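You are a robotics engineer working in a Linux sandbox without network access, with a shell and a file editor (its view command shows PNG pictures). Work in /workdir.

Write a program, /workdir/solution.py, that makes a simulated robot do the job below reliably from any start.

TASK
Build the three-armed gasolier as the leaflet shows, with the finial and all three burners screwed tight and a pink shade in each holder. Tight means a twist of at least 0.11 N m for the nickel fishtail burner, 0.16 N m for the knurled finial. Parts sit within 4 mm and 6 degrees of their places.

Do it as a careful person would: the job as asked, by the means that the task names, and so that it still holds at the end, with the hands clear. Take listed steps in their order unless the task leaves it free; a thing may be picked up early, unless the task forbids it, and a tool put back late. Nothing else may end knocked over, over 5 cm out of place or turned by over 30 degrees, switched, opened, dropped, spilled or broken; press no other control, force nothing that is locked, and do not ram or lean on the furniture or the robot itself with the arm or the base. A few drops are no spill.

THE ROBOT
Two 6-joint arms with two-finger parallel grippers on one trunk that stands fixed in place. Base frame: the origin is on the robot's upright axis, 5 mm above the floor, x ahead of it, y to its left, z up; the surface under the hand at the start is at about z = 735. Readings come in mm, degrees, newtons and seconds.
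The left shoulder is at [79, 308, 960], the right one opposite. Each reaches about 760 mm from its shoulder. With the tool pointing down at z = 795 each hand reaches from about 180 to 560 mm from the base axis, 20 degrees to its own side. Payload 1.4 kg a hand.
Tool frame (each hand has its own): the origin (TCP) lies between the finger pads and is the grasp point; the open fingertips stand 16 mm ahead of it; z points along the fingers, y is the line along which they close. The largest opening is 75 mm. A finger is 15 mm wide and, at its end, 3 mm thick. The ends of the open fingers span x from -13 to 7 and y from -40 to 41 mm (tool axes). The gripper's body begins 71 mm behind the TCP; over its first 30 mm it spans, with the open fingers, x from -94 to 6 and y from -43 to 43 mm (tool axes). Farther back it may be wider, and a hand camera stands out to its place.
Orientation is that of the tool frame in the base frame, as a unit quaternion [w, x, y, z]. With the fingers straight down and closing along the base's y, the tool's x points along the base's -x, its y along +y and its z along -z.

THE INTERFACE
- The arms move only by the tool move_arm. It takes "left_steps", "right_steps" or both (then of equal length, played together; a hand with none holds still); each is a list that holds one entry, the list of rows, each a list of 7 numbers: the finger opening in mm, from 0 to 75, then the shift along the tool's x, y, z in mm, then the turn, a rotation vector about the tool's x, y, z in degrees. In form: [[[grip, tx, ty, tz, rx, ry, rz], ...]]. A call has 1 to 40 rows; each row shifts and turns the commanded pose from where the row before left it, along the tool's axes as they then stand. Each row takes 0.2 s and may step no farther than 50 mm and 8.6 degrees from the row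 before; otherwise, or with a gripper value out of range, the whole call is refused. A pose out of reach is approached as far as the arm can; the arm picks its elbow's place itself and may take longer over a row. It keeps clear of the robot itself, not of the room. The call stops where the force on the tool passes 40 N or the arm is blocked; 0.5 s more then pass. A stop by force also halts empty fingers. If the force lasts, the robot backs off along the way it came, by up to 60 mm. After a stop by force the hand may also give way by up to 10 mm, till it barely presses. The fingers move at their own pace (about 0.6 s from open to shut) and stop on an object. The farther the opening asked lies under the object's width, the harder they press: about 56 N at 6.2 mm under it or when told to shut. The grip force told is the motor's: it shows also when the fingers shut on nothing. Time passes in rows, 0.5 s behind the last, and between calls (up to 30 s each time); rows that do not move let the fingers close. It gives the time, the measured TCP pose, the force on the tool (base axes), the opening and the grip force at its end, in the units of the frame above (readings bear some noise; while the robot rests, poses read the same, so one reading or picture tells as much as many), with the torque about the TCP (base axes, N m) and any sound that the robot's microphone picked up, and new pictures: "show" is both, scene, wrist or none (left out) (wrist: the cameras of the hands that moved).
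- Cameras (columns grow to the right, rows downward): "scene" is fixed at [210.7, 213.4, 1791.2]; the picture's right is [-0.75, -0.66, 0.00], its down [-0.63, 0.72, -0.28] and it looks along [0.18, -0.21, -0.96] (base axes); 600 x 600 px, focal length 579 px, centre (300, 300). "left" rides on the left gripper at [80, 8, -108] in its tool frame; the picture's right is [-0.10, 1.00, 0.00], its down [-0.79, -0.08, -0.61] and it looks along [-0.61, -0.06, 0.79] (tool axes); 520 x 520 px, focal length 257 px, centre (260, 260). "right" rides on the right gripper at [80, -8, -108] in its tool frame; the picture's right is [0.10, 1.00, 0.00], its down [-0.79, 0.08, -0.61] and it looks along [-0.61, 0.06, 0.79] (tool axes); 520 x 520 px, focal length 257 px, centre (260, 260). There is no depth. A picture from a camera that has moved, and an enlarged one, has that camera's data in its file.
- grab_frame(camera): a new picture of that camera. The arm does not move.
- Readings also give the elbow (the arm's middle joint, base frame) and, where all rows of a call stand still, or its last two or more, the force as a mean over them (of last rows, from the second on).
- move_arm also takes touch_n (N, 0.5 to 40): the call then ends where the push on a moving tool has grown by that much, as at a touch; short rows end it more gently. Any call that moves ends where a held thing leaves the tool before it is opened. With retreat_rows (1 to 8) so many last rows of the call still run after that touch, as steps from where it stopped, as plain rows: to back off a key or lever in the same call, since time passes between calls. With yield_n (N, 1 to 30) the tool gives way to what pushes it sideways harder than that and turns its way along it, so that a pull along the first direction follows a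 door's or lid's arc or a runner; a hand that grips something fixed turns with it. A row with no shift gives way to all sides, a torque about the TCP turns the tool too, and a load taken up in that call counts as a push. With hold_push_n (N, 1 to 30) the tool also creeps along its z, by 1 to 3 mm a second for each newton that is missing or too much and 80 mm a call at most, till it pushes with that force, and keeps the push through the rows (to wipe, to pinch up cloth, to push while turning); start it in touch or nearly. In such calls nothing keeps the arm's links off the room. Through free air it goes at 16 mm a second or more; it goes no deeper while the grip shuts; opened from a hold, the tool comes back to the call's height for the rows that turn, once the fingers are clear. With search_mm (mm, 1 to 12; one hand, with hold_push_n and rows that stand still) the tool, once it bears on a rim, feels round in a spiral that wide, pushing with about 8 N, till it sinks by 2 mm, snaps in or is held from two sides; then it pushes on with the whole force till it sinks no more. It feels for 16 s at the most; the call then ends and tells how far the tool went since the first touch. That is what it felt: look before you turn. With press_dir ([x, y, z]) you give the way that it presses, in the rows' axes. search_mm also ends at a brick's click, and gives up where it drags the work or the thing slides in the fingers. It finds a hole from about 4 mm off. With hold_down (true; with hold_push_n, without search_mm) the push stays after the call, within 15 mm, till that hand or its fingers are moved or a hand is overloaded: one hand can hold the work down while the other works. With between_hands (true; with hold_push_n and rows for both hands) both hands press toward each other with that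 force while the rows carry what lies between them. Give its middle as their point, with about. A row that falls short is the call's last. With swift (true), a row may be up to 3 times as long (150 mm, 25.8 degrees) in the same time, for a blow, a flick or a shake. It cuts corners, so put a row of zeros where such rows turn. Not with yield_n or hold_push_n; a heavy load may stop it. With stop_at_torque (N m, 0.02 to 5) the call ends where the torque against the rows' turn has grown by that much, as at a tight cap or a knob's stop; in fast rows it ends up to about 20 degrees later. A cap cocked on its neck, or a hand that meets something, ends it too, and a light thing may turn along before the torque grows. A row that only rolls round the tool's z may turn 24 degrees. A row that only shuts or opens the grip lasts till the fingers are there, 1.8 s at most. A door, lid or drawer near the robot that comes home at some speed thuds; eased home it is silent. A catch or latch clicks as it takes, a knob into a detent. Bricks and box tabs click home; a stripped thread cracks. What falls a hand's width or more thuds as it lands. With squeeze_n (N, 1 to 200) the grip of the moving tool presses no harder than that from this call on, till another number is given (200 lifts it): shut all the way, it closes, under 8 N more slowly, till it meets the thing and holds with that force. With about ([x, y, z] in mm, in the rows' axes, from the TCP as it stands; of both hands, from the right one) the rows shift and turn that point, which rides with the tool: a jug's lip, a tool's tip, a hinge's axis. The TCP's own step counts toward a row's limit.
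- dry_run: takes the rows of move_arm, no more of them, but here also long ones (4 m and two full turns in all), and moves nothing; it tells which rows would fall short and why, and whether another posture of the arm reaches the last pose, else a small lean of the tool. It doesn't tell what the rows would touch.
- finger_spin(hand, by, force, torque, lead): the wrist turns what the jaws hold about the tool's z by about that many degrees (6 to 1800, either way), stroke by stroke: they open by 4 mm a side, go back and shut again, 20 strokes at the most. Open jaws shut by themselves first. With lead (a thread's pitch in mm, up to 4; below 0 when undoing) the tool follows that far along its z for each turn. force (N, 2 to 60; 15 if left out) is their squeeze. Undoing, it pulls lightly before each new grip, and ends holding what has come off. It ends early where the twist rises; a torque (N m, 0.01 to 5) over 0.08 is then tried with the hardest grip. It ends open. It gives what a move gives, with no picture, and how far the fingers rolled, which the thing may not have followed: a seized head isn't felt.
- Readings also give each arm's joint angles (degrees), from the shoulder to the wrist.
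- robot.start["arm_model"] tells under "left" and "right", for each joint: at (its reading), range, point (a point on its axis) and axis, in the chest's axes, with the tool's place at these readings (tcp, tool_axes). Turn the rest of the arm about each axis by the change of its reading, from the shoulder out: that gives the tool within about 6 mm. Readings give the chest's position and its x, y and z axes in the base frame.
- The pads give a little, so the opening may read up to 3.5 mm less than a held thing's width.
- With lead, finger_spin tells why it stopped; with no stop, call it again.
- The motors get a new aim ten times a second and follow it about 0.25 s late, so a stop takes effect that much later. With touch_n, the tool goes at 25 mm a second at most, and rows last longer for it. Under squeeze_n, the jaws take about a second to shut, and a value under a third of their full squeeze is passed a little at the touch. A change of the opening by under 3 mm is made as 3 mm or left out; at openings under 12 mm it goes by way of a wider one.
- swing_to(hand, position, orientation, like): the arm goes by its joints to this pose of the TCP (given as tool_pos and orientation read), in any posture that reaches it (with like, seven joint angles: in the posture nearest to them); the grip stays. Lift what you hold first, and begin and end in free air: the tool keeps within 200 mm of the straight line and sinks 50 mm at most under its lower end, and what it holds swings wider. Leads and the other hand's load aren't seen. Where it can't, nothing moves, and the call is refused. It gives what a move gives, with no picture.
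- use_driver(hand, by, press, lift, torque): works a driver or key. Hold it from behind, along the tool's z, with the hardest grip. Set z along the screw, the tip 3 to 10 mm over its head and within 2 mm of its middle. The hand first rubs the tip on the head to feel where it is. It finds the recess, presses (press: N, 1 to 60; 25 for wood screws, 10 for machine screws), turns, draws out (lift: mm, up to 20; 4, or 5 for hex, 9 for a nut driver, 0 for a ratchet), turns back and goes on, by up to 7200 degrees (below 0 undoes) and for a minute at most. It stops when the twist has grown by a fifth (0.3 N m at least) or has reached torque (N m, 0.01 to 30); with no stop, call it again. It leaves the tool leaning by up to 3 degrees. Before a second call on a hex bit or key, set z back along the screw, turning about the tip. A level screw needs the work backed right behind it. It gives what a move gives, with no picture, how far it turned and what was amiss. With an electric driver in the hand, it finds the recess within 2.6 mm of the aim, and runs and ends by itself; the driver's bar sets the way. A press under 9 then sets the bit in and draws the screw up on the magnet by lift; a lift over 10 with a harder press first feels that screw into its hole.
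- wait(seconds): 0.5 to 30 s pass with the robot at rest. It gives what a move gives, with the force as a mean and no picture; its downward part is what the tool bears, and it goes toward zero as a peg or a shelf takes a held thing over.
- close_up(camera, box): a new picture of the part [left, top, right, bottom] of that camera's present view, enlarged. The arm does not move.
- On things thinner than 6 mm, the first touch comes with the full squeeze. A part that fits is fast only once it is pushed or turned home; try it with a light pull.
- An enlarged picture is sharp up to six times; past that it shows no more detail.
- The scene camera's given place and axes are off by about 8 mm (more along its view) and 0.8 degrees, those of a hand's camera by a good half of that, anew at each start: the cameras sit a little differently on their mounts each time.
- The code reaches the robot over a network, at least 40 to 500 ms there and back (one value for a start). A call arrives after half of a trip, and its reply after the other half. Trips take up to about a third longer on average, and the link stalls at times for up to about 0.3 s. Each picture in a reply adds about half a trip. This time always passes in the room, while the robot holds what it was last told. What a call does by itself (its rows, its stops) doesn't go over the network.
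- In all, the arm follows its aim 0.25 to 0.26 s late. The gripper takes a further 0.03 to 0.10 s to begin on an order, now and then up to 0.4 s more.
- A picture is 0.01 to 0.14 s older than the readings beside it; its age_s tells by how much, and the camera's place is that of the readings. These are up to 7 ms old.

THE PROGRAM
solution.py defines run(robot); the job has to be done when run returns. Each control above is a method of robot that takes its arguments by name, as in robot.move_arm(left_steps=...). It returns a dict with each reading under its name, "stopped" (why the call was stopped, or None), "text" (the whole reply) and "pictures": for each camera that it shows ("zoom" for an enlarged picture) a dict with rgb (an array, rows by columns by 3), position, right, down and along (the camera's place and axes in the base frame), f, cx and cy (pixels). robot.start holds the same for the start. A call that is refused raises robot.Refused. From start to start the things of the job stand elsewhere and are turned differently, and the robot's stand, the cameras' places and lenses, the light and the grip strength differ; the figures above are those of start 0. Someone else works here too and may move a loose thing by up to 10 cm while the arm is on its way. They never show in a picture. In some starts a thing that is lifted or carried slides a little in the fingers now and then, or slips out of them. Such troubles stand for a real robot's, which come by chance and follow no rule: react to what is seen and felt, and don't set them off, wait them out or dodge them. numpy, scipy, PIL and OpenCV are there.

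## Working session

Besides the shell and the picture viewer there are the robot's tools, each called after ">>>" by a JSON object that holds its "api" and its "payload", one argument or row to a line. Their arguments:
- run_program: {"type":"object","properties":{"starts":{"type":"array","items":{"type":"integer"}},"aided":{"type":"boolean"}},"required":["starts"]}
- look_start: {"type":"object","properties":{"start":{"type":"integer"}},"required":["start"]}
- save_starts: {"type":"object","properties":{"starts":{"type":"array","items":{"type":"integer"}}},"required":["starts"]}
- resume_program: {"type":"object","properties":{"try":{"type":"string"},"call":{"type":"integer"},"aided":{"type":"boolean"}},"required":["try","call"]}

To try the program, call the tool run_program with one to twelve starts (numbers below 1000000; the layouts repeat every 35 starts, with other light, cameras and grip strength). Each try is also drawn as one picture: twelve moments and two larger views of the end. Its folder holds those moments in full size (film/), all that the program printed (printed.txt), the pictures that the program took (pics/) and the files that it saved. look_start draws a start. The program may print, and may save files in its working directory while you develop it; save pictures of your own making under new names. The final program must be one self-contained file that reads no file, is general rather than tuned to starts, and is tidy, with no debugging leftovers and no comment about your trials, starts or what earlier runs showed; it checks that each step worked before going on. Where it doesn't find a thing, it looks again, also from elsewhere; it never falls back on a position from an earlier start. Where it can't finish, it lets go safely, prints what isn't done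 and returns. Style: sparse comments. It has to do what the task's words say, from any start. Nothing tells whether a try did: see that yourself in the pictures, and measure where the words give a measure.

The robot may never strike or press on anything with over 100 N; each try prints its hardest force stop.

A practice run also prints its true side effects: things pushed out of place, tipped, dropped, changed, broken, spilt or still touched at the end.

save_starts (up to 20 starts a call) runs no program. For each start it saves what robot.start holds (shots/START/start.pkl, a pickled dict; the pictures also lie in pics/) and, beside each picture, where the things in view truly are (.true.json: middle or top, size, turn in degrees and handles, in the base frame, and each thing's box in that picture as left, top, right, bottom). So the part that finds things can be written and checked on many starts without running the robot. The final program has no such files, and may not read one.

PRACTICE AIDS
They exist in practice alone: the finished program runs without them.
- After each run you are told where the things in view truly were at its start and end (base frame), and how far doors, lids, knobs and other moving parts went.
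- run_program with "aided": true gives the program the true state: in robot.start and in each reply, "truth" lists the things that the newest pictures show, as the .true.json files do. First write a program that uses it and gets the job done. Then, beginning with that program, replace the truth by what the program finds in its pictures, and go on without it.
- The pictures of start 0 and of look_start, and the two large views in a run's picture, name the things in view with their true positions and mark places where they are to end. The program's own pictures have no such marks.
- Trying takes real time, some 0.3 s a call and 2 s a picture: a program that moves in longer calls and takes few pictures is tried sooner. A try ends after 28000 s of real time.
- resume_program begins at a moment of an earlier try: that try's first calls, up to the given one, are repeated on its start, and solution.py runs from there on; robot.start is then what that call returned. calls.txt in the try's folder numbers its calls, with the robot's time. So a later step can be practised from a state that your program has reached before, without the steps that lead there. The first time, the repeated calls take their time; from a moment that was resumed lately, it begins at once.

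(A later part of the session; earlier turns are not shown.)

```bash
cd /workdir && cat src/world.py
```

```text
# ---- One Kalman filter holds the errors of the arms and cameras together with the poses of all things.

JOINT_OFFSET, JOINT_OFFSET_SD = (0, 0.35, 0.1, 0.6, 0, 0), (0.3, 0.5, 0.5, 3, 1.8, 2.4)
JOINT_FLEX = np.array([0, 0.045, 0, 0.43, 0.76, 0])  # degrees to the N m
JOINT_LASH = np.array([0.15, 0.04, 0.01, 0.015, 0.05, 0.045])
JOINT_WANDER = np.array([0.09, 0.06, 0.06, 0.12, 0.12, 0.12])
STAND_SHIFT = np.array([1, 1, 0, 0, 0, 1.5])
BOARDS = ('board', 'rack')
FIXTURES = BOARDS + ('leaflet',)
ROUND = ('cover', 'finial', 'holder', 'burner', 'shade')
AREAS = {'stand': 10000, 'arm': 1300, 'holder': 1700, 'cover': 2100, 'burner': 520, 'finial': 520, 'shade': 3600}

Fit = namedtuple('Fit', 'T weight rest edges share')


def about(centre, step):
    """A shift, and a turn about centre."""
    R = rot(step[3:])
    return pose(R, centre - R @ centre + step[:3])


def step_to(centre, T):
    return np.r_[apply(T, centre) - centre, rotvec(T[:3, :3])]


def twists(points, axes):
    return np.hstack([np.radians(np.cross(points, axes)), axes]).T


class Node:
    """A frame that rides on its parent. Its errors are counted in its own axes, about its centre."""

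    def __init__(self, local, parent=None, centre=(0, 0, 0)):
        self.local, self.parent, self.centre = local, parent, np.array(centre, float)

    @property
    def T(self):
        return self.parent.T @ self.local if self.parent else self.local

    @property
    def place(self):
        return apply(self.T, self.centre)

    def twists(self):
        R = self.T[:3, :3]
        return np.hstack([np.vstack([R, 0 * R]), twists(self.place, R.T)])

    def correct(self, step):
        self.local = self.local @ about(self.centre, step)


class Thing(Node):
    def __init__(self, kind, local, parent=None):
        super().__init__(local, parent, SHAPES[kind].middle * [kind == 'arm', 0, 1])
        self.kind, self.shape = kind, SHAPES[kind]
        self.belief = self.best_scale = 0.0
        self.seen = self.missed = -1
        self.searches, self.settled = 0, False

    def nearest(self, T):
        """Of the poses in which this thing looks the same as at T, the one nearest to its present pose."""
        if self.kind in ROUND:
            return pose(turning(self.T[:3, 2], T[:3, 2]) @ self.T[:3, :3], T[:3, 3])
        turns = SOCKETS if self.kind == 'stand' else SOCKETS[:1]
        return max((T @ pose(S[:3, :3]) for S in turns), key=lambda A: A[:3, 0] @ self.T[:3, 0])


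class Hand(Node):
    """The true tool frame, from the motors' readings and the errors of the joints."""

    def __init__(self, name):
        foot = np.array([60, 300 * SIDE[name], 960])
        super().__init__(None, Node(about(foot, np.array([0, 0, 0, 0, -0.86, 0])), centre=foot))
        self.name, self.q, self.width, self.weight = name, None, 75.0, 0.0
        self.offset, self.wander, self.lash = np.array(JOINT_OFFSET, float), np.zeros(6), np.zeros(6)

    def error(self, q):
        points, axes, T = arm_frames(self.name, q)
        masses = [(1.2, points[1:3].mean(0), 1), (1.0, points[2:4].mean(0), 2), (0.45, points[4], 3),
                  (0.9, apply(T, [-44, 0, -90]), 5), (self.weight / 9.81, T[:3, 3], 5)]
        torque = sum(kg * 9.81e-3 * (np.cross(UP, at - points) * axes).sum(1) * (np.arange(6) <= last)
                     for kg, at, last in masses)
        return self.offset + self.wander + JOINT_FLEX * torque

    def correct(self, step):
        self.offset, self.wander = self.offset + step[:6], self.wander + step[6:]
        self.joints = self.q + self.error(self.q) + self.lash
        self.points, self.axes, self.local = arm_frames(self.name, self.joints)

    def twists(self):
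        base = self.parent.T
        return np.tile(twists(apply(base, self.points), self.axes @ base[:3, :3].T), 2)

    def solve(self, T):
        return joints_for(self.name, inv(self.parent.T) @ T, self.offset)

    def poses(self, joints):
        return self.parent.T @ arm_frames(self.name, joints)[2]

    def solids(self, T=None, width=None):
        T, width = self.T if T is None else T, self.width if width is None else width
        return [(PALMS[self.name], T)] + [(FINGERS[s], T @ pose(None, (0, s * width / 2, 0))) for s in (1, -1)]

    def balls(self, joints=None):
        centres, radii = link_balls(self.name, *((self.points, self.axes) if joints is None
                                                 else arm_frames(self.name, joints)[:2]))
        return apply(self.parent.T, centres), radii

    def gripper(self, width):
        balls = gripper_balls(self.name)
        return balls[:, :3] + np.outer(balls[:, 4], (0, width / 2, 0)), balls[:, 3]


@lru_cache(None)
def rest_turns(kind):
    """The ways in which a part can lie on a level top."""
    if kind == 'arm':
        return [rot(v) for v in ([0, 3, 0], [0, -28, 0], [80, 0, 0], [-80, 0, 0])]
    tilts = {'stand': [0], 'finial': [0, 90, 113], 'burner': [0, 88], 'shade': [0, 76, 89, 180]}.get(kind, [0, 180])
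    return [rot([0, tilt, 0]) for tilt in tilts]


class World:
    def __init__(self):
        self.slots, self.P = {}, np.zeros((0, 0))
        self.things, self.cameras, self.hints, self.looks = [], {}, [], 0
        self.hands = {name: Hand(name) for name in HANDS}
        for hand in self.hands.values():
            self.add(hand.parent, (12, 3, 3, 0.2, 0.4, 0.2))
            self.add(hand, np.r_[JOINT_OFFSET_SD, JOINT_WANDER])
        self.table = self.add(Node(pose(None, (0, 0, 740))), (0, 0, 8, 0, 0, 0))
        self.nipple_votes = np.zeros(3)

    def add(self, node, sd):
        self.slots[node], node.prior = len(self.P) + np.arange(len(sd)), np.array(sd, float)
        self.P = block_diag(self.P, np.diag(np.square(sd)))
        if isinstance(node, Thing):
            self.things.append(node)
        return node

    def remove(self, thing):
        gone = self.slots.pop(thing)
        self.things.remove(thing)
        self.P = np.delete(np.delete(self.P, gone, 0), gone, 1)
        self.slots = {node: at - 6 * (at > gone[0]) for node, at in self.slots.items()}

    def all(self, *kinds):
        return [t for t in self.things if t.kind in kinds]

    def one(self, kind):
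        return next(iter(self.all(kind)), None)

    def loose(self, *kinds):
        return [t for t in self.all(*(kinds or COUNT)) if t.parent is None and t.kind != 'stand']

    def lacking(self, kind):
        return sum(t.belief >= 1.3 or bool(t.parent) for t in self.all(kind)) < COUNT[kind]

    def held(self, hand):
        return next((t for t in self.things if t.parent is hand), None)

    def other(self, hand):
        return next(h for h in self.hands.values() if h is not hand)

    @property
    def level(self):
        return self.table.local[2, 3]

    @property
    def room(self):
        """The frame on the table midway between the two boards."""
        a, b = self.one('board').T, self.one('rack').T
        y = unit(a[:3, 1] + b[:3, 1] + 2 * unit(b[:3, 3] - a[:3, 3]))
        return pose(np.column_stack([np.cross(y, UP), y, UP]), (a[:3, 3] + b[:3, 3]) / 2)

    def jacobian(self, node, against=None):
        """How the errors move a node against another one, or against the base, in the node's axes."""
        J = np.zeros((6, len(self.P)))
        for link, sign in ((node, 1), (against, -1)):
            while link:
                if link in self.slots:
                    J[:, self.slots[link]] += sign * link.twists()
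                link = link.parent
        return np.linalg.solve(node.twists(), J)

    def covariance(self, node, against=None):
        J = self.jacobian(node, against)
        return J @ self.P @ J.T

    def update(self, H, misses, noise, gate=np.inf):
        S = H @ self.P @ H.T + noise
        if misses @ np.linalg.solve(S, misses) > gate:
            return False
        gain = np.linalg.solve(S, H @ self.P).T
        self.P -= gain @ S @ gain.T
        self.P, step = (self.P + self.P.T) / 2, gain @ misses
        for node, at in self.slots.items():
            node.correct(step[at])
        return True

    def loosen(self, node, sd, frame=None):
        """The node may have moved by so much along and about its own axes, or those of another frame."""
        J = np.eye(6) if frame is None else np.linalg.solve(node.twists(), Node(frame).twists())
        self.P[np.ix_(self.slots[node], self.slots[node])] += J @ np.diag(np.square(sd)) @ J.T

    def jolt(self, size):
        """A touch may have shifted the stand, and the arms in their sockets."""
        stand = self.one('stand')
        self.loosen(stand, size * STAND_SHIFT)
        for arm in self.all('arm'):
            if arm.parent is stand:
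                self.loosen(arm, (0, 0, 0.1, 0.2, 0.3, 0.6), arm.T)

    def doubt(self, node, share):
        """Gives up some of what was learnt about a camera and its arm."""
        while node:
            at = self.slots[node]
            self.P[at, at] += (share * node.prior) ** 2
            node = node.parent

    def put(self, thing, parent, local, sd):
        """Forgets where a thing was."""
        at = self.slots[thing]
        self.P[at] = self.P[:, at] = 0
        self.P[at, at] = np.square(sd)
        thing.parent, thing.local, thing.settled = parent, local, False

    def attach(self, thing, parent):
        A = np.eye(len(self.P))
        A[self.slots[thing]] = self.jacobian(thing, parent)
        self.P = A @ self.P @ A.T
        thing.local, thing.parent, thing.settled = inv(parent.T) @ thing.T if parent else thing.T, parent, False

    def read(self, reply):
        for name, hand in self.hands.items():
            q = np.delete(reply[name + '_joint angles'], 2)
            points, axes, T = arm_frames(name, q)
            J = twists(points - T[:3, 3], axes)[:3]
            q = q + J.T @ np.linalg.solve(J @ J.T + 4 * np.eye(3), reply[name + '_tool_pos'] - T[:3, 3])
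            if hand.q is not None:
                hand.lash = np.clip(hand.lash - (q - hand.q), -JOINT_LASH, JOINT_LASH)
                self.stir(hand, np.abs(q - hand.q))
            hand.q, hand.width = q, reply[name + '_width']
            hand.correct(np.zeros(12))

    def stir(self, hand, moved):
        """A move leaves the joints a little differently than they read."""
        kept, at = np.exp(-moved.max() / 25 - np.clip(moved - 0.05, 0, 0.25)), self.slots[hand][6:]
        self.P[at] *= kept[:, None]
        self.P[:, at] *= kept
        self.P[at, at] += (1 - kept ** 2) * JOINT_WANDER ** 2
        hand.wander = hand.wander * kept

    def view(self, name, data):
        if name not in self.cameras:
            axes = Rotation.from_matrix(np.column_stack([data[k] for k in ('right', 'down', 'along')]))
            T, hand = pose(axes.as_matrix(), data['position']), self.hands.get(name)
            if hand:
                T = inv(arm_frames(name, hand.q)[2]) @ T
            self.cameras[name] = self.add(Node(T, hand), (3, 3, 4.5, 0.3, 0.3, 0.3) if hand else (6, 6, 10, 0.6, 0.6, 0.6))
        self.looks += 1
        return View(self, self.cameras[name], Picture(data['rgb'], data['f'], (data['cx'] - 0.5, data['cy'] - 0.5)))

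    def in_sight(self, eye, points, things, hands=None):
        """Whether nothing of these things and of the robot lies between each point and the eye."""
        length, way = np.linalg.norm(eye - points, axis=1) - 25, unit(eye - points)
        clear, solids = np.ones(len(points), bool), [(PLATE, np.eye(4))]
        solids += [(t.shape, raised(t.T, -3) if t.kind in BOARDS else t.T) for t in things]
        for hand in self.hands.values() if hands is None else hands:
            solids += hand.solids()
            centres, radii = hand.balls()
            reach = np.clip(way @ (eye - centres).T, 0, length[:, None])
            clear &= (np.linalg.norm(eye - way[:, None] * reach[..., None] - centres, axis=2) > radii).all(1)
        for shape, T in solids:
            near = clear & (np.linalg.norm(np.cross(way, apply(T, shape.middle) - eye), axis=1) < shape.radius)
            if near.any():
                clear[near] = np.isinf(shape.hit(apply(inv(T), points[near]), way[near] @ T[:3, :3], length[near]))
        return clear

    def ground(self, points, margin=0.0):
        """The height of the table or board under each point, with the boards taken wider by margin."""
        height = np.full(points.shape[:-1], self.level)
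        for board in self.all(*BOARDS):
            x = np.abs(apply(inv(board.T), points)[..., :2])
            height[(x < board.shape.high[:2] + margin).all(-1)] = self.level + BOARD_TOP
        return height

    def rest_on(self, thing, height, sd):
        """Its lowest point lies so high above the table."""
        T = thing.T
        low = thing.shape.corners[(thing.shape.corners @ T[2, :3]).argmin()]
        H = np.r_[T[2, :3], 0, 0, 0] @ self.jacobian(thing, self.table)
        return self.update(H[None], np.array([self.level + height - apply(T, low)[2]]), np.eye(1) * sd ** 2, 16)

    def settle(self, thing):
        """Once a part is seen to lie clear of the boards' edges, it is known to rest level."""
        C, corners = self.covariance(thing, self.table), apply(thing.T, thing.shape.corners)
        low = corners[corners[:, 2] < corners[:, 2].min() + BOARD_TOP + 2]
        height = 0.0 if thing.kind == 'stand' else self.ground(low, 4).max() - self.level
        up = thing.T[2, :3]
        way = unit(np.r_[up[:2] + 1e-9, 0])
        miss = min((np.degrees(np.arccos(R[2, 2]) - np.arccos(np.clip(up[2], -1, 1))) for R in rest_turns(thing.kind)),
                   key=abs)
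        axes = np.array([np.cross(way, UP), way])[:2 if abs(up[2]) > 0.9 else 1]
        if thing.kind != 'stand':
            crowded = any(t.shape.distance(apply(inv(t.T), corners[corners[:, 2] > low[:, 2].min() + 3])).min() < 2
                          for t in self.things if t is not thing)
            if (crowded or self.ground(low, -4).min() - self.level < height or thing.kind == 'arm'
                    or np.trace(axes @ C[3:, 3:] @ axes.T) > 6 or abs(miss) > 4):
                return
        if self.update(axes @ self.jacobian(thing)[3:], np.r_[miss, 0][:len(axes)],
                       np.eye(len(axes)) * (0.1 if thing.kind == 'stand' else 0.5 if len(axes) > 1 else 1.5) ** 2, 12):
            thing.settled = self.rest_on(thing, height, 0.4)

    def at_work(self, points):
        """Whether points lie over the part of the table where the job's things can be."""
        x, y, _ = apply(inv(self.room), points).T
        return (x > TABLE_EDGE - 35) & (x < 400) & (y > -615) & (y < np.where(x < 95, 580, 430)) & (points[..., 0] < 900)

    def find_boards(self, views):
        """Matches the two parts boards, side by side, against what the views show on the table's plane."""
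        grid = np.stack(np.meshgrid(np.arange(-100, 1000, 8), np.arange(-800, 900, 8), self.level + BOARD_TOP), -1)
        grid, shown = grid[:, :, 0], []
        for view in views:
            X, picture = apply(inv(view.camera.T), grid), view.picture
< truncated lines 328-415 >
...elf.edges(trial, others, 700)
            if edges[:, 9].sum() < 12:
                return None
            level = self.picture.at(NET_SCALE * depth) if reach > 4 else picture
            u, n, G = level.project_edges(inv(self.camera.T) @ trial.T, edges)
            if reach > 4:
                misses, sure = level.mask_edges(thing.kind, u, n, reach)
                sure *= edges[:, 9] * (edges[:, 2] < (10 if thing.kind == 'rack' else np.inf)) / (4 + (20 * misses / reach) ** 2)
            else:
                misses, sure = level.nearest_edges(u, n, reach)
            length = np.linalg.norm(np.diff(u, axis=0), axis=1)
            weight = np.sqrt(sure * min(0.5, np.median(length) / 8))
            J = np.hstack([G, np.radians(np.cross(edges[:, :3] - thing.centre, G))]) * weight[:, None]
            T, moved = trial.T, step_to(thing.centre, inv(start) @ trial.T)
            trial.correct(np.linalg.solve(C @ J.T @ J + np.eye(6), C @ J.T @ (weight * misses) - moved))
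        Q, L = np.linalg.qr(J)
        return Fit(T, L, Q.T @ (weight * misses), np.average(sure * (np.abs(misses) < 1.2), weights=0.3 + edges[:, 9]),
                   self.share(trial, others)[1] if thing.kind in COUNT else 1.0)

    def noise(self, thing, fit):
        """The noise of a fit, allowing for faults of the part's model."""
        depth, size = self.depth(thing), min(0.6 * thing.shape.radius, 80)
        way, fault = unit(apply(inv(thing.T), self.camera.place) - thing.centre), 0.1 + 0.15 * depth / self.picture.f
        fault *= 2 if thing.kind not in COUNT else max(1, 30 * depth / self.picture.f / thing.shape.radius)
        floor = fault ** 2 * block_diag(np.eye(3) + np.outer(way, way) * (0.6 * depth / size) ** 2,
                                        np.eye(3) * np.degrees(1 / size) ** 2)
        return (np.eye(6) + fit.weight @ floor @ fit.weight.T) * max(1, 0.36 / max(fit.edges, 0.1)) ** 4

    def use(self, thing, fit, gate=30):
        misses = fit.rest + fit.weight @ step_to(thing.centre, inv(thing.T) @ fit.T)
        H = fit.weight @ self.world.jacobian(thing, self.camera)
        return self.world.update(H, misses, self.noise(thing, fit), gate)

    def rate(self, kind, poses, others, slide):
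        """How well the silhouette of each pose covers the net's mask, after sliding it by up to so many mm."""
        shape, eye = SHAPES[kind], inv(self.camera.T)
        middle = apply(eye @ poses[0], shape.middle)
        level, across = self.picture.at(NET_SCALE * middle[2]), turning(UP, unit(middle)).T[:2]
        square = lambda n: (np.indices((n, n)).reshape(2, -1).T / (n - 1) * 2 - 1) @ across
        grid, slides = middle + 1.1 * shape.radius * square(36 if kind == 'arm' else 22), slide * square(11)
        back = np.linalg.inv(eye @ poses)
        ways, starts = unit(grid) @ back[:, :3, :3].transpose(0, 2, 1), np.repeat(back[:, None, :3, 3], len(grid), 1)
        far = shape.hit(starts.reshape(-1, 3), ways.reshape(-1, 3), np.inf).reshape(len(poses), -1, 1)
        met = np.isfinite(far)
        model = part_coordinates(kind, starts + ways * np.where(met, far, 0)) * met
        X = grid + slides[:, None]
        wide = middle + (1.1 * shape.radius + slide) * square(30)
        free = self.unhidden(apply(self.camera.T, wide), others)[cKDTree(wide).query(X)[1]]
        share = level.read(level.mask(kind), X) * free
        told = np.stack([level.read(cells, X) for cells in level.cells[-2:]], -1)
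        gain = 2 * share - 0.9 * free - 0.1 - 0.5 * share * (told ** 2).sum(2)
        score = (met[..., 0] @ gain.T - 0.5 * (model ** 2).sum(2) @ share.T
                 + model.reshape(len(poses), -1) @ (told * share[..., None]).reshape(len(slides), -1).T)
        area = AREAS[kind] / np.sum((grid[1] - grid[0]) ** 2)
        return score.max(1) / area, slides[score.argmax(1)] @ self.camera.T[:3, :3].T

    def merit(self, kind, fit, others):
        return fit.edges + 0.5 * self.rate(kind, fit.T[None], others, 0)[0][0]

    def search(self, kind, way, others, slide):
        """The best fit for a part that lies somehow on the table along that ray, with its merit."""
        shape, eye, world, poses = SHAPES[kind], self.camera.place, self.world, []
        for R in rest_turns(kind):
            height = R[2] @ shape.middle - (shape.corners @ R[2]).min()
            at = lambda z: eye + way * (z + height - eye[2]) / way[2]
            place = at(world.level if kind == 'stand' else world.ground(at(world.level + 5)[None])[0])
            yaws = range(0, 120, 15) if kind == 'stand' else range(0, 360, 10) if kind == 'arm' else range(0, 360, 20)
            for yaw in yaws[:1 if abs(R[2, 2]) > 0.9999 and kind != 'stand' else None]:
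                poses.append(pose(rot([0, 0, yaw]) @ R, place) @ pose(None, -shape.middle))
        poses, found, tried = np.array(poses), [(0.0, None)], []
        scores, slides = self.rate(kind, poses, others, slide)
        for i in np.argsort(-scores):
            T = pose(None, slides[i]) @ poses[i]
            if scores[i] < max(0.08, 0.6 * scores.max()) or len(tried) > 3:
                break
            if kind != 'stand':
                if any(np.abs((T - other)[:3, :3] * [kind == 'arm', 0, 1]).max() < 0.6 for other in tried):
                    continue
                tried.append(T)
            R, tilt = np.kron(np.eye(2), T[:3, :3]), 1.5 if kind == 'stand' else 9
            C = block_diag(6 * np.eye(3) + 30 * np.outer(way, way) / way[2] ** 2, np.diag([tilt, tilt, 7]) ** 2)
            fit = self.fit(Thing(kind, T), R.T @ C @ R, others)
            if fit and fit.share > (0.3 if fit.edges > 0.45 else 0.45):
                found.append((self.merit(kind, fit, others), fit))
        return max(found, key=lambda pair: pair[0])

    def adopt(self, thing, fit):
        """Takes a fit as a fresh start for a thing."""
        world, T = self.world, thing.nearest(fit.T)
        fit = fit._replace(T=T, weight=fit.weight @ np.kron(np.eye(2), fit.T[:3, :3].T @ T[:3, :3]))
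        world.put(thing, None, fit.T, (30, 30, 30, 10, 10, 10 * (thing.kind not in ROUND)))
        self.use(thing, fit, np.inf)
        under = world.ground(apply(thing.T, thing.shape.corners)) - world.level
        world.rest_on(thing, (under.min() + under.max()) / 2, 3 + under.std())
        thing.searches, thing.best_scale = 1, self.worth(thing, [t for t in world.things if t is not thing])

    def track(self, thing):
        """Finds a known thing again. Tells whether it is there; None where the picture cannot say."""
        world, scale = self.world, self.picture.f / self.depth(thing)
        others, C = [t for t in world.things if t is not thing], world.covariance(thing, self.camera)
        turn = 80 / thing.shape.radius
        C += np.diag([0.7, 0.7, 0.7, turn, turn, turn * (thing.kind not in ROUND)]) ** 2
        if thing.kind in FIXTURES:
            if scale < 0.45 or self.picture.size / scale < 280:
                return None
            fit = self.fit(thing, C + np.diag([8, 8, 0, 0, 0, 2]) ** 2, others)
            if fit and fit.edges > 0.25 and not self.use(thing, fit, 20) and fit.edges > 0.35:
                world.loosen(thing, (6, 6, 0, 0, 0, 1.5))
                world.doubt(self.camera, 0.05)
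                self.use(thing, fit, 60)
            return None
        shown, share = self.share(thing, others)
        if shown < (0.1 if thing.kind == 'stand' else 0.25) or scale * thing.shape.radius < 11:
            return None
        scale = min(scale, 3) * shown ** 2
        fit = self.fit(thing, C, others)
        alike = bool(fit and fit.share > (0.25 if thing.parent else 0.45))
        poor = not alike or fit.edges < 0.25
        mounted = isinstance(thing.parent, Thing)
        if thing.parent and shown > 0.4 and (poor or fit.edges < 0.4) and scale > 0.6:
            wide = np.diag([4, 4, 4, min(3 * turn, 9), min(3 * turn, 9), 3 * (thing.kind not in ROUND)]) ** 2
            if mounted:
                J = 3 * world.jacobian(thing)[:, world.slots[world.one('stand')]] * STAND_SHIFT
                wide = wide / 4 + J @ J.T
            rival = self.fit(thing, C + wide, others)
            if rival and rival.edges > max(0.4, fit.edges + 0.1 if fit else 0):
                fit, alike = rival, True
        doubted = poor or thing.searches < 3 or scale > 1.3 * thing.best_scale
        if not thing.parent and shown > 0.6 and doubted and scale > min(1.0, 0.7 * thing.best_scale):
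            merit, rival = self.search(thing.kind, unit(thing.place - self.camera.place), others, 12)
            thing.searches, thing.best_scale = thing.searches + 1, max(thing.best_scale, scale)
            if rival and rival.edges > 0.25 and merit > (self.merit(thing.kind, fit, others) + 0.07 if alike else 0):
                self.adopt(thing, rival)
                return True
        if fit and (alike and fit.edges > 0.15 or fit.edges > 0.4):
            if self.use(thing, fit, 12):
                return True
            firm = self.fit(thing, world.covariance(thing, self.camera) + np.diag([0.1, 0.1, 0.1, 0, 0, 0]), others)
            if firm and firm.edges > fit.edges - 0.04:
                self.use(thing, firm, 20)
                return True
            if alike and fit.edges > 0.36 and shown > 0.4 and scale > min(1.0, 0.7 * thing.best_scale):
                world.loosen(thing, (2, 2, 2, 2 * turn, 2 * turn, 3 * (thing.kind not in ROUND)))
                world.doubt(self.camera, 0.03)
                if mounted:
                    world.jolt(2)
                thing.settled = False
                return self.use(thing, fit) or None
        return False if shown > 0.5 and share < 0.3 and not alike else None

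    def discover(self, kind):
        """Explains patches of a kind's mask that no known thing covers, by new or moved parts."""
        world, eye, R = self.world, self.camera.place, self.camera.T[:3, :3]
        dip = max(0.3, -(R @ self.picture.rays(np.full(2, self.picture.size / 2)))[2])
        level = self.picture.at(NET_SCALE * (eye[2] - world.level) / dip)
        rows, columns = np.nonzero(level.mask(kind) > 0.5)
        ways = level.rays(4.0 * np.column_stack([columns, rows]) + 1.5) @ R.T
        far = (eye[2] - world.level - 12) / np.maximum(-ways[:, 2], 0.01)
        points = eye + ways * far[:, None]
        known = [t for t in world.all('leaflet', 'nipple', *COUNT) if t.parent or t.seen == world.looks]
        left = np.zeros(level.mask(kind).shape, np.uint8)
        left[rows, columns] = 2 - (world.in_sight(eye, points + 60 * ways, known) & world.at_work(points))
        left = ((left == 1) & (cv2.dilate(left, None) == 1)).astype(np.uint8)
        patches = (cv2.connectedComponents(cv2.dilate(left, None))[1] * left)[rows, columns]
        areas = np.bincount(patches, (4 * far / level.f) ** 2 * (ways @ R[:, 2]) ** 3 * (patches > 0), 1)
        for patch in np.argsort(-areas)[:4]:
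            own = patches == patch
            if areas[patch] < 0.3 * AREAS[kind]:
                break
            way = unit(ways[own].mean(0))
            if self.picture.f / far[own].mean() / (way @ R[:, 2]) * SHAPES[kind].radius < 12 or way[2] > -0.2:
                continue
            slide = SHAPES[kind].radius * (0.3 if 0.7 < areas[patch] / AREAS[kind] < 1.4 else 0.6)
            merit, fit = self.search(kind, way, known + world.all('rack'), slide)
            if merit > 0.45 and fit.edges > 0.22:
                self.enter(kind, fit, merit)
                return True
            world.hints.append((kind, points[own].mean(0)))
        return False

    def enter(self, kind, fit, merit):
        world, thing = self.world, Thing(kind, fit.T)
        apart = lambda t: np.linalg.norm(t.place - thing.place)
        unseen = [t for t in world.all(kind) if not t.parent and t.seen < world.looks
                  and (apart(t) < 25 or t.missed > t.seen and apart(t) < 150 or kind == 'stand')]
        worth, thing = self.worth(thing, []), min(unseen, key=apart) if unseen else world.add(thing, np.zeros(6))
        if thing.missed > thing.seen or worth > 0.7 * thing.best_scale:
            self.adopt(thing, fit)
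        thing.seen, thing.belief = world.looks, max(merit, thing.belief)
        if kind == 'stand' and not unseen:
            world.things.append(Thing('nipple', np.eye(4), thing))

    def find_nipple(self):
        world, stand = self.world, self.world.one('stand')
        points = apply(stand.T, [72 * S[:3, 0] + 12 * UP for S in SOCKETS])
        level = self.picture.at(NET_SCALE * self.depth(stand))
        share = level.read(level.mask('stand'), apply(inv(self.camera.T), points))
        world.nipple_votes += (share - 0.15) * self.unhidden(points, world.all(*COUNT))
        world.one('nipple').local = pose(SOCKETS[world.nipple_votes.argmax()][:3, :3])

    def find_fingers(self):
        """The fingers' outlines tell how the camera sits on its hand."""
        hand = self.camera.parent
        for shape, T in hand.solids(np.eye(4))[1:]:
            finger = Node(T, hand, (-10, 0, -10))
            finger.kind, finger.shape = 'finger', shape
            fit = self.fit(finger, self.world.covariance(finger, self.camera), [])
            if fit and fit.edges > 0.35:
                self.use(finger, fit._replace(weight=fit.weight / 4, rest=fit.rest / 4))

    def study(self):
        """Brings the world up to date with this picture."""
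        world = self.world
        for thing in sorted(world.all(*FIXTURES), key=lambda t: np.linalg.norm(t.place - self.camera.place)):
            self.track(thing)
        for kind in COUNT:
            for thing in sorted(world.all(kind), key=self.depth):
                there = self.track(thing)
                if there:
                    thing.seen, thing.belief = world.looks, min(thing.belief + 0.5, 2.0)
                elif there is False:
                    thing.missed, thing.belief = world.looks, thing.belief - 1.1
            if kind == 'stand' and not any(t.seen > t.missed for t in world.all(kind)):
                self.discover(kind)
        for kind in tuple(COUNT)[1:]:
            for _ in range(COUNT[kind] - sum(bool(t.parent) or t.seen == world.looks for t in world.all(kind))):
                if not self.discover(kind):
                    break
        for thing in world.loose() + world.all('stand'):
            doubled = any(np.linalg.norm(t.place - thing.place) < 14 and (t.seen, t.belief) >= (thing.seen, thing.belief)
                          for t in world.all(*COUNT) if t is not thing)
            surplus = thing.belief < 1.3 and thing.seen < world.looks - 12 and not world.lacking(thing.kind)
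            if (thing.belief < 0 or doubled or surplus) and thing.kind != 'stand':
                world.remove(thing)
            elif thing.seen == world.looks and not thing.settled and thing.searches > 1:
                world.settle(thing)
        if world.one('stand') and world.one('stand').seen == world.looks:
            self.find_nipple()
```

```bash
cd /workdir && sed -n 325,418p src/world.py; cat src/motion.py
```

```text
        grid, shown = grid[:, :, 0], []
        for view in views:
            X, picture = apply(inv(view.camera.T), grid), view.picture
            steep = np.clip(-2 * unit(grid - view.camera.place)[..., 2], 0, 1) ** 2
            shown.append(picture.read(picture.mask('board'), X) * picture.shows(X) * steep)
        shown, best = np.max(shown, 0).astype('f4'), (0.35, None)
        around = grid[:141, :137] - grid[70, 68]
        for yaw in range(-60, 61, 2):
            x = np.abs(around @ rot([0, 0, yaw]))
            pair = np.clip(np.minimum(145 - x[..., 0], 135 - np.abs(x[..., 1] - BOARDS_APART / 2)) / 16, 0, 1)
            match = cv2.filter2D(shown, -1, pair / pair.sum(), borderType=cv2.BORDER_CONSTANT)
            if match.max() > best[0]:
                best = match.max(), pose(rot([0, 0, yaw]), grid.reshape(-1, 3)[match.argmax()] - BOARD_TOP * UP)
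        if best[1] is not None:
            for kind, x, y, sd in (('board', 0, -1, 15), ('rack', 0, 1, 15), ('leaflet', 210, 0, 25)):
                local = inv(self.table.T) @ best[1] @ pose(None, (x, y * BOARDS_APART / 2, 0))
                self.add(Thing(kind, local, self.table), (sd, sd, 0.2, 0.05, 0.05, sd / 5))
        return best[1] is not None


class View:
    """One picture, with the camera that took it."""

    def __init__(self, world, camera, picture):
        self.world, self.camera, self.picture = world, camera, picture

    def depth(self, thing):
        return max(apply(inv(self.camera.T), thing.place)[2], 300 if thing.kind in FIXTURES else 80)

    def unhidden(self, points, things):
        shown = self.picture.shows(apply(inv(self.camera.T), points))
        shown[shown] = self.world.in_sight(self.camera.place, points[shown], things)
        return shown

    def edges(self, thing, others, most):
        edges = thing.shape.edges(apply(inv(thing.T), self.camera.place))
        edges = edges[self.picture.shows(apply(inv(self.camera.T) @ thing.T, edges[:, :3]))]
        edges = edges[::len(edges) // most + 1]
        return edges[self.unhidden(apply(thing.T, edges[:, :3] + 0.45 * edges[:, 6:9]), others + [thing])]

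    def share(self, thing, others):
        """How much of a thing is in view, and how much of that looks like it."""
        points = apply(thing.T, thing.shape.skin(thing.shape.radius / 4))
        points = points[self.unhidden(points, others)]
        if not len(points):
            return 0.0, 0.0
        level = self.picture.at(NET_SCALE * self.depth(thing))
        return (len(points) / len(thing.shape.skin(thing.shape.radius / 4)),
                level.read(level.mask(thing.kind), apply(inv(self.camera.T), points)).mean())

    def worth(self, thing, others):
        return min(self.picture.f / self.depth(thing), 3) * self.share(thing, others)[0] ** 2

    def align(self, thing, edges, C):
        """Searches among the poses that C allows for the one whose outline suits the picture best."""
        M, depth, rng = inv(self.camera.T) @ thing.T, self.depth(thing), np.random.default_rng(0)
        picture, level = self.picture.at(min(self.picture.f, 2 * depth)), self.picture.at(NET_SCALE * depth)
        _, n, G = picture.project_edges(M, edges)
        lever, outline = edges[:, :3] - thing.centre, edges[:, 9] > 0
        J, stiffness = np.hstack([G, np.radians(np.cross(lever, G))]), np.linalg.inv(C)
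        mean, spread = np.zeros(6), 1.7 * C
        for _ in range(9):
            pixels = np.sqrt(((J @ spread) * J).sum(1).mean())
            if pixels < 0.8:
                break
            blur = 1.2 * 2 ** np.clip(np.round(np.log2(pixels / 2.4)), 0, 4)
            steps = mean + rng.normal(size=(200, 6)) @ np.linalg.cholesky(spread).T
            X = apply(M, lever @ rot(-steps[:, 3:]) + thing.centre + steps[:, None, :3])
            score = picture.agreement(picture.pixels(X), n, blur).mean(1) if blur < 6 else 0
            if thing.kind != 'finger':
                mask = cv2.GaussianBlur(level.mask(thing.kind), (0, 0), blur * level.f / picture.f / 4)
                X = X[:, outline]
                out = np.insert(n[outline], 2, 0, 1) * X[..., 2:] * (blur / picture.f + 2 / level.f)
                score = score + 0.5 * (level.read(mask, X - out) - level.read(mask, X + out)).mean(1)
            best = steps[np.argsort(0.002 * ((steps @ stiffness) * steps).sum(1) - score)[:22]]
            mean, spread = best.mean(0), 0.2 * spread + 0.8 * (best - mean).T @ (best - mean) / len(best)
        return mean

    def fit(self, thing, C, others):
        """Fits a thing's edges to the picture, from where it is thought to be with covariance C."""
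        start, depth, C = thing.T, self.depth(thing), C + 0.01 * np.eye(6)
        trial, picture = copy(thing), self.picture.at(min(self.picture.f, 3.2 * depth))
        trial.local, trial.parent = start, None
        edges = self.edges(trial, others, 300)
        if edges[:, 9].sum() < 12:
            return None
        if thing.kind not in FIXTURES:
            trial.correct(self.align(trial, edges, C))
        for reach in (60, 45, 30, 20, 14, 2.2, 1.6, 1.4) if thing.kind in FIXTURES else (4, 3, 2.2, 1.6, 1.4):
            if reach in (30, 4, 2.2):
                edges = self.edges(trial, others, 700)
            if edges[:, 9].sum() < 12:
                return None
            level = self.picture.at(NET_SCALE * depth) if reach > 4 else picture


# ---- Moving. The soft joints stick; shaking the aim to and fro lets them slide to where they are meant to be.

SHAKE = np.array([0.7, 1.7, -1.5, 1.0, 1.0, 1.2])
JOINT_SAG = np.array([0, -0.04, -0.23, 0.09, 0, 0])
JOINT_GIVE = np.degrees(1e-3 / np.array([80, 80, 80, 10, 10, 10]))  # degrees to the N mm


class Trouble(Exception):
    """A step did not go as planned."""


class Slip(Trouble):
    """The fingers have lost their hold."""


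class Blocked(Trouble):
    """There is no clear way; nothing has moved."""


def clearance(world, hand, T, width, load=None, ignore=(), extra=(), alone=False):
    """The room that is left round an arm, and round what it holds, at each of some tool poses."""
    centres, radii = hand.gripper(width)
    tips = np.flatnonzero(centres[:, 2] > 0)
    if load:
        skin = apply(load.local, load.shape.skin(load.shape.radius / 3))
        centres, radii = np.vstack([centres, skin]), np.r_[radii, np.ones(len(skin))]
    links, sizes = hand.balls(hand.solve(T)[0])
    X, r = np.concatenate([apply(T, centres), links[:, 4:]], 1).astype('f4'), np.r_[radii, sizes[4:]]
    gap = np.minimum(X[..., 2] - world.ground(X, 3) - r, 40)
    if alone:
        gap[:, tips] *= 6  # fingertips may come close to the table
    wide = np.flatnonzero(radii > 12)
    gap[:, wide] = np.minimum(gap[:, wide], np.linalg.norm(X[:, wide, None] - links[:, None, :5], axis=3).min(2)
                              - radii[wide] - sizes[0])
    solids = [(t.shape, t.T) for t in world.things + list(extra)
              if t is not load and t not in ignore and t.kind not in BOARDS]
    solids += [(RACK_SOCKETS, world.one('rack').T)] + [(s, np.eye(4)) for s in TRUNK]
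    low, high, room = X.min((0, 1)), X.max((0, 1)), world.room
    for shape, at in solids + [(s, room) for s in FURNITURE]:
        middle = apply(at, shape.middle)
        if np.linalg.norm(middle - np.clip(middle, low, high)) < shape.radius + 80:
            x = (X - at[:3, 3].astype('f4')) @ at[:3, :3].astype('f4')
            out = np.abs(x - shape.middle.astype('f4')) - (shape.high - shape.middle).astype('f4')
            near = np.maximum(np.maximum(out[..., 0], out[..., 1]), out[..., 2]) < gap + r
            if near.any():
                gap[near] = np.minimum(gap[near], shape.distance(x[near]) - r[np.nonzero(near)[1]])
    if alone:
        return gap.min(1)
    other = world.other(hand)
    (a, ra), (b, rb) = other.gripper(other.width), other.balls()
    a, ra = np.vstack([apply(other.T, a[::3]), b]), np.r_[ra[::3] + 15, rb]
    apart = cdist(X[:, ::2].reshape(-1, 3), a) - ra
    return np.minimum(gap.min(1), (apart.min(1).reshape(len(X), -1) - r[::2] - 10).min(1))


def fill_in(joints, step):
    legs = [np.linspace(a, b, int(np.abs((b - a) * (1, 1, 1, 0.6, 0.5, 0.35)).max() / step) + 2)[1:]
            for a, b in zip(joints, joints[1:])]
    return np.vstack([joints[0]] + legs)


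def find_path(world, hand, goal, width, ignore=()):
    """Joint angles on a clear way to a tool pose. What the hand holds stays low and over the table."""
    load, rng = world.held(hand), np.random.default_rng(world.looks)
    start, end, ends = hand.joints, hand.solve(goal)[0], np.array([hand.T, goal])
    tight = clearance(world, hand, ends, width, load, ignore) - 2

    def lifted(T, z):
        for inward in range(0, 200, 20):
            q, margin = hand.solve(pose(None, inward * unit((hand.parent.place - T[:3, 3]) * (1, 1, 0)))
                                   @ raised(T, max(0, z - T[2, 3])))
            if margin > 1:
                break
        return np.clip(q, Q_LOW + hand.offset + 1, Q_HIGH + hand.offset - 1)

    def ways():
        yield [start, end]
        for z in ends[:, 2, 3].min() + np.array([25, 50, 75, 100, 130, 160, 200, 250]):
            yield [start, lifted(ends[0], z), lifted(goal, z), end]
        for n in range(120):
            a, b = (lifted(T, T[2, 3] + rng.uniform(0, 60 + n)) for T in ends)
            via = (a + b) / 2 + rng.normal(size=6) * (1, 1, 1, 1, 1, 2) * (4 + n / 6)
            yield [start, a, np.clip(via, Q_LOW + 8, Q_HIGH - 8), b, end]

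    best = -np.inf, None
    for n, way in enumerate(ways()):
        T = hand.poses(fill_in(way, 1.5))
        near = np.linalg.norm(T[:, None, :3, 3] - ends[:, :3, 3], axis=2)
        gap, x = clearance(world, hand, T, width, load, ignore), apply(inv(world.room), T[:, :3, 3])[:, 0]
        spare = (gap - np.minimum((tight + 0.15 * near).min(1), 22)).min()
        if load:
            spare = min(spare, (x.min() + 8 - min(x[0], x[-1], TABLE_EDGE + 60)) / 4)
        if spare > best[0] and (gap > np.minimum((tight + 0.1 * np.maximum(near - 40, 0)).min(1), 7)).all():
            best = spare, way
        if best[0] > -max(n - 6, 0) ** 0.6:
            break
    if best[1] is None:
        raise Blocked('no clear way for the %s hand' % hand.name)
    return best[1]


class Rig:
    """The robot, and what it knows."""

    def __init__(self, robot):
        self.robot, self.world, self.reply = robot, World(), robot.start
        self.world.read(robot.start)
        self.hands = list(self.world.hands.values())
        for hand in self.hands:
            hand.aim, hand.grip, hand.sag, hand.parked = self.reading(hand), 75.0, JOINT_SAG, False

    def reading(self, hand):
        w, x, y, z = self.reply[hand.name + '_orientation']
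        return pose(Rotation.from_quat([x, y, z, w]).as_matrix(), self.reply[hand.name + '_tool_pos'])

    def call(self, control, **arguments):
        try:
            self.reply = getattr(self.robot, control)(**arguments)
        except self.robot.Refused as refusal:
            raise Trouble(str(refusal))
        self.world.read(self.reply)
        return self.reply['stopped']

    def aim_afresh(self, hand):
        """Rows count from the commanded pose, which is unknown after a stop; this sets it to where the hand is."""
        hand.aim, hand.weight, hand.sag = self.reading(hand), 0.0, JOINT_SAG
        with suppress(Trouble):
            self.call('swing_to', hand=hand.name, **{name: list(self.reply[hand.name + key]) for name, key in (
                ('position', '_tool_pos'), ('orientation', '_orientation'), ('like', '_joint angles'))})

    def play(self, hand, joints, weight=None, **options):
        """Sends the arm through these true joint angles, one row each."""
        joints = [q - hand.error(q - hand.offset) for q in joints]
        weights = np.interp(range(len(joints)), (-1, min(4, len(joints) - 1)), (hand.weight, hand.weight if weight is None else weight))
        give = np.outer(weights, np.cross(hand.axes, hand.local[:3, 3] - hand.points)[:, 2] * JOINT_GIVE)
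        rows, hand.weight = [], weights[-1]
        for T in arm_frames(hand.name, np.clip(joints + hand.sag + give, Q_LOW, Q_HIGH))[2]:
            whole = step_to(np.zeros(3), inv(hand.aim) @ T)
            for left in range(1 + int(max(np.linalg.norm(whole[:3]) / 49, np.linalg.norm(whole[3:]) / 8.5)), 0, -1):
                step = step_to(np.zeros(3), inv(hand.aim) @ T) / left
                rows.append([hand.grip, *step[:3].round(1).tolist(), *step[3:].round(2).tolist()])
                hand.aim = hand.aim @ pose(rot(rows[-1][4:]), rows[-1][1:4])
        hand.parked = False
        for first in range(0, len(rows), 40):
            stopped = self.call('move_arm', **{hand.name + '_steps': [rows[first:first + 40]]}, **options)
            if stopped:
                break
        if stopped or np.abs(joints[-1] - hand.q).max() > 8:
            self.aim_afresh(hand)
            raise (Slip if 'left the tool' in str(stopped) else Trouble)(stopped or 'the %s arm fell short' % hand.name)
        return joints[-1] - hand.q

    def set_grip(self, hand, width, **options):
        hand.grip = float(np.clip(width, 0, 75))
        if self.call('move_arm', **{hand.name + '_steps': [[[hand.grip] + [0] * 6]]}, **options):
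            self.aim_afresh(hand)

    def travel(self, hand, goal, width=None, ignore=()):
        if width is not None:
            hand.grip = float(min(width, 75))
        way = find_path(self.world, hand, goal, max(hand.width, hand.grip), ignore)
        joints = fill_in(way, 0.25)
        T = hand.poses(joints)
        turns = np.linalg.norm(rotvec(T[:-1, :3, :3].transpose(0, 2, 1) @ T[1:, :3, :3]), axis=1)
        rows = np.maximum(np.linalg.norm(np.diff(T[:, :3, 3], axis=0), axis=1) / 36, turns / 7.5)
        from_ends = np.minimum(np.cumsum(rows), np.cumsum(rows[::-1])[::-1])
        time = np.cumsum(rows * np.maximum(1, 2.5 - from_ends))
        self.play(hand, joints[1 + np.searchsorted(time, np.linspace(0, time[-1], int(time[-1]) + 2)[1:])])

    def glide(self, hand, goal, shake=0.8, free=True, speed=6.0, rows=10, weight=None):
        """Goes straight to a tool pose and settles there. Free means that nothing is touched."""
        start = hand.T
        step = step_to(np.zeros(3), inv(start) @ goal)
        n = int(max(np.linalg.norm(step[:3]), 2 * np.linalg.norm(step[3:])) / speed) + 1
        shares = np.minimum(np.arange(1, n + rows + 2) / n, 1)
        joints, margin = hand.solve(np.array([start @ about(np.zeros(3), s * step) for s in shares]))
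        if margin[-1] < -3:
            raise Trouble('out of reach')
        size = np.r_[np.full(n, shake), np.linspace(shake, min(shake, 0.3), rows), 0]
        short = self.play(hand, joints + np.outer(size * (-1.0) ** np.arange(len(size)), SHAKE), weight)
        if free and shake > 0.6:
            hand.sag = hand.sag + short - 0.7 * np.clip(short, -0.3, 0.3)
            if np.abs(hand.sag - JOINT_SAG).max() > 0.9:
                log('SAG', hand.name, 10 * hand.sag)
                self.aim_afresh(hand)

    def settle(self, hand, goal):
        for near_enough in (0.6, 0.7, 0.8, 1, 1):
            self.glide(hand, goal, rows=12)
            log('off', (hand.T - goal)[:3, 3], 10 * (hand.solve(goal)[0] - hand.joints), 10 * hand.lash, 10 * hand.sag)
            if np.linalg.norm((hand.T - goal)[:2, 3]) < near_enough:
                break

    def look(self, camera, centre=None, size=None, box=None):
        """Studies a new picture: the whole view, or enlarged to show so many mm round a point."""
        world = self.world
        if centre is not None:
            whole, X = self.lenses[camera], apply(inv(world.cameras[camera].T), centre)
            if not whole.shows(X):
                return None
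            side = int(np.clip(size * whole.f / X[2], whole.size / 6, whole.size))
            corner = np.clip(whole.pixels(X) - side / 2, 0, whole.size - side).astype(int)
            box = [*corner.tolist(), *(corner + side).tolist()] if side < 0.9 * whole.size else None
        reply = self.robot.close_up(camera=camera, box=box) if box else self.robot.grab_frame(camera=camera)
        view = world.view(camera, *reply['pictures'].values())
        view.study()
        return view

    @cached_property
    def lenses(self):
        return {name: Picture(p['rgb'], p['f'], (p['cx'], p['cy'])) for name, p in self.robot.start['pictures'].items()}

    def inspect(self, things, cameras=('scene',) + HANDS, around=None):
        """Looks closely at some things with each camera that has a fair sight of them."""
        world = self.world
        for name in sorted(cameras, key=lambda name: np.linalg.norm(world.cameras[name].place - things[0].place)):
            points = np.vstack([apply(t.T, t.shape.skin(t.shape.radius / 4)) for t in things])
            points = points if around is None else points[np.linalg.norm(points - around, axis=1) < 95]
            view = View(world, world.cameras[name], self.lenses[name])
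            if view.unhidden(points, [t for t in world.things if t not in things]).mean() > 0.35:
                middle = (points.min(0) + points.max(0)) / 2
                across = (points - middle) @ turning(UP, unit(middle - view.camera.place))[:, :2]
                self.look(name, middle, max(2.2 * np.linalg.norm(across, axis=1).max() + 30, 130))

    def face(self, hand, point, distance, cost=None, height=110):
        """Takes a hand to where its camera sees a point from about that distance."""
        world, rng, n = self.world, np.random.default_rng(self.world.looks), 4000
        outward = point - hand.parent.place
        heading = np.degrees(np.arctan2(outward[1], outward[0]))
        R = (rot(np.outer(heading + rng.uniform(-30, 30, n), UP)) @ rot(np.outer(rng.uniform(-60, 20, n), (0, 1, 0)))
             @ rot(np.outer(rng.uniform(-130, 130, n), UP)) @ rot(np.outer(rng.uniform(-35, 35, n), (0, 1, 0)))
             @ tool_rotation(0))
        mount, far = world.cameras[hand.name].local, distance * rng.uniform(0.85, 1.5, n)
        rays = unit(np.column_stack([rng.uniform(-0.6, 0.6, n), rng.uniform(-0.75, -0.35, n), np.ones(n)]))
        T = np.tile(np.eye(4), (n, 1, 1))
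        T[:, :3, :3], T[:, :3, 3] = R, point - (R @ apply(mount, rays * far[:, None])[..., None])[..., 0]
        (q, margin), eyes = hand.solve(T), (T @ mount)[:, :3, 3]
        costs = (np.linalg.norm((q - hand.joints) * (1, 1, 1, 0.5, 0.5, 0.4), axis=1) / 150 + far / distance
                 + (cost(T) if cost else unit(point - eyes)[:, 2]))
        order = [i for i in np.argsort(costs) if margin[i] > 5 and T[i, 2, 3] > world.level + height][:150]
        things = [t for t in world.things if t.shape.distance(apply(inv(t.T), point)) > 15]
        order = np.array(order)[clearance(world, hand, T[order], 75) > 30] if order else ()
        for i in islice((i for i in order if world.in_sight(eyes[i], point[None], things, [world.other(hand)])[0]), 3):
            with suppress(Blocked):
                return self.travel(hand, T[i], 75)
        raise Blocked('no place to look from')

    def scan(self, camera, points):
        """Looks over those of these points on the table that a camera can see. Gives the others."""
        world = self.world
        view = View(world, world.cameras[camera], self.lenses[camera])
        left = view.unhidden(points, world.all('leaflet', 'stand', 'shade')) & (unit(points - view.camera.place)[:, 2] < (-0.2 if camera == 'scene' else -0.45))
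        hidden = points[~left]
        while left.any():
            apart = cdist(*[unit(points[left] - view.camera.place)] * 2)
            together = apart * np.linalg.norm(points[left] - view.camera.place, axis=1)[:, None] < 160
            best = np.argmax(together.sum(1) * together[:, apart.sum(1).argmax()])
            self.look(camera, points[left][best], 400)
            left[left] = ~together[best]
        return hidden

    def take_stock(self):
        """Looks over the table, and from nearer where that is not enough, till every part is known."""
        world = self.world
        grid = np.stack(np.meshgrid(np.arange(TABLE_EDGE + 15, 330, 40), np.arange(-560, 560, 40), 20), -1).reshape(-1, 3)
        grid = apply(world.room, grid)
        grid, world.hints, visited = grid[world.at_work(grid)], world.hints[-3:], [np.zeros(3)]
        self.scan('scene', grid)
        unseen = self.scan('right', self.scan('left', grid))
        for _ in range(16):
            for thing in world.loose() + world.all('stand'):
                if thing in world.things and thing.belief < 1.3:
                    self.inspect([thing])
            if not any(map(world.lacking, COUNT)):
                return
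            unseen = unseen if len(unseen) else grid
            leads = [t.place for t in world.loose() if t.belief < 1.3 and world.lacking(t.kind)]
            leads += [point for kind, point in world.hints if world.lacking(kind)]
            leads = np.array([point for point in leads if cdist([point], visited).min() > 40])
            places = leads if len(leads) else unseen
            visited.append(places[(cdist(places, places) < 110).sum(1).argmax()])
            unseen = unseen[np.linalg.norm(unseen - visited[-1], axis=1) > 45]
            hand = min(self.hands, key=lambda h: np.linalg.norm(h.parent.place - visited[-1]))
            with suppress(Trouble):
                self.make_way(hand)
                self.face(hand, visited[-1], 270, height=170)
                self.look(hand.name, visited[-1], 300)
                unseen = self.scan(hand.name, unseen)

    def wake(self):
        """Finds the boards, which give the frame for everything else on the table."""
        world = self.world
        views = [world.view(name, self.robot.start['pictures'][name]) for name in HANDS + ('scene',)]
        for view in views[:2]:
            view.find_fingers()
        for turn in (0, 25, -50):
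            if turn:
                for hand in self.hands:
                    self.play(hand, [hand.joints + (0, 0, 0, 0, 0, turn)])
                views = [world.view(name, self.robot.grab_frame(camera=name)['pictures'][name]) for name in world.cameras]
            if world.find_boards(views):
                for view in views:
                    view.study()
                return
        raise Trouble('the parts boards are not to be seen')

    def park(self, hand):
        """Takes a hand to its own side, from where it watches the stand."""
        world = self.world

        def cost(T):
            ends = apply(T, [(0, 0, 0), (90, 0, -110), (-90, 0, -70), (-44, 0, -200)])
            y = SIDE[hand.name] * ends[..., 1]
            return (np.maximum(330 - np.linalg.norm((ends - stand.place)[..., :2], axis=2).min(1), 0)
                    + np.maximum(290 - y.min(1), 0) + 0.3 * abs(T[:, 2, 3] - world.level - 220)) / 30

        stand = world.one('stand')
        if stand and not hand.parked:
            distance = np.linalg.norm(stand.place - (290, 430 * SIDE[hand.name], 1080))
            self.face(hand, stand.place + 50 * UP, 0.85 * distance, cost, 170)
            hand.parked = True

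    def make_way(self, hand):
        try:
            self.park(self.world.other(hand))
        except Blocked:
            with suppress(Blocked):
                self.park(hand)
                self.park(self.world.other(hand))
```

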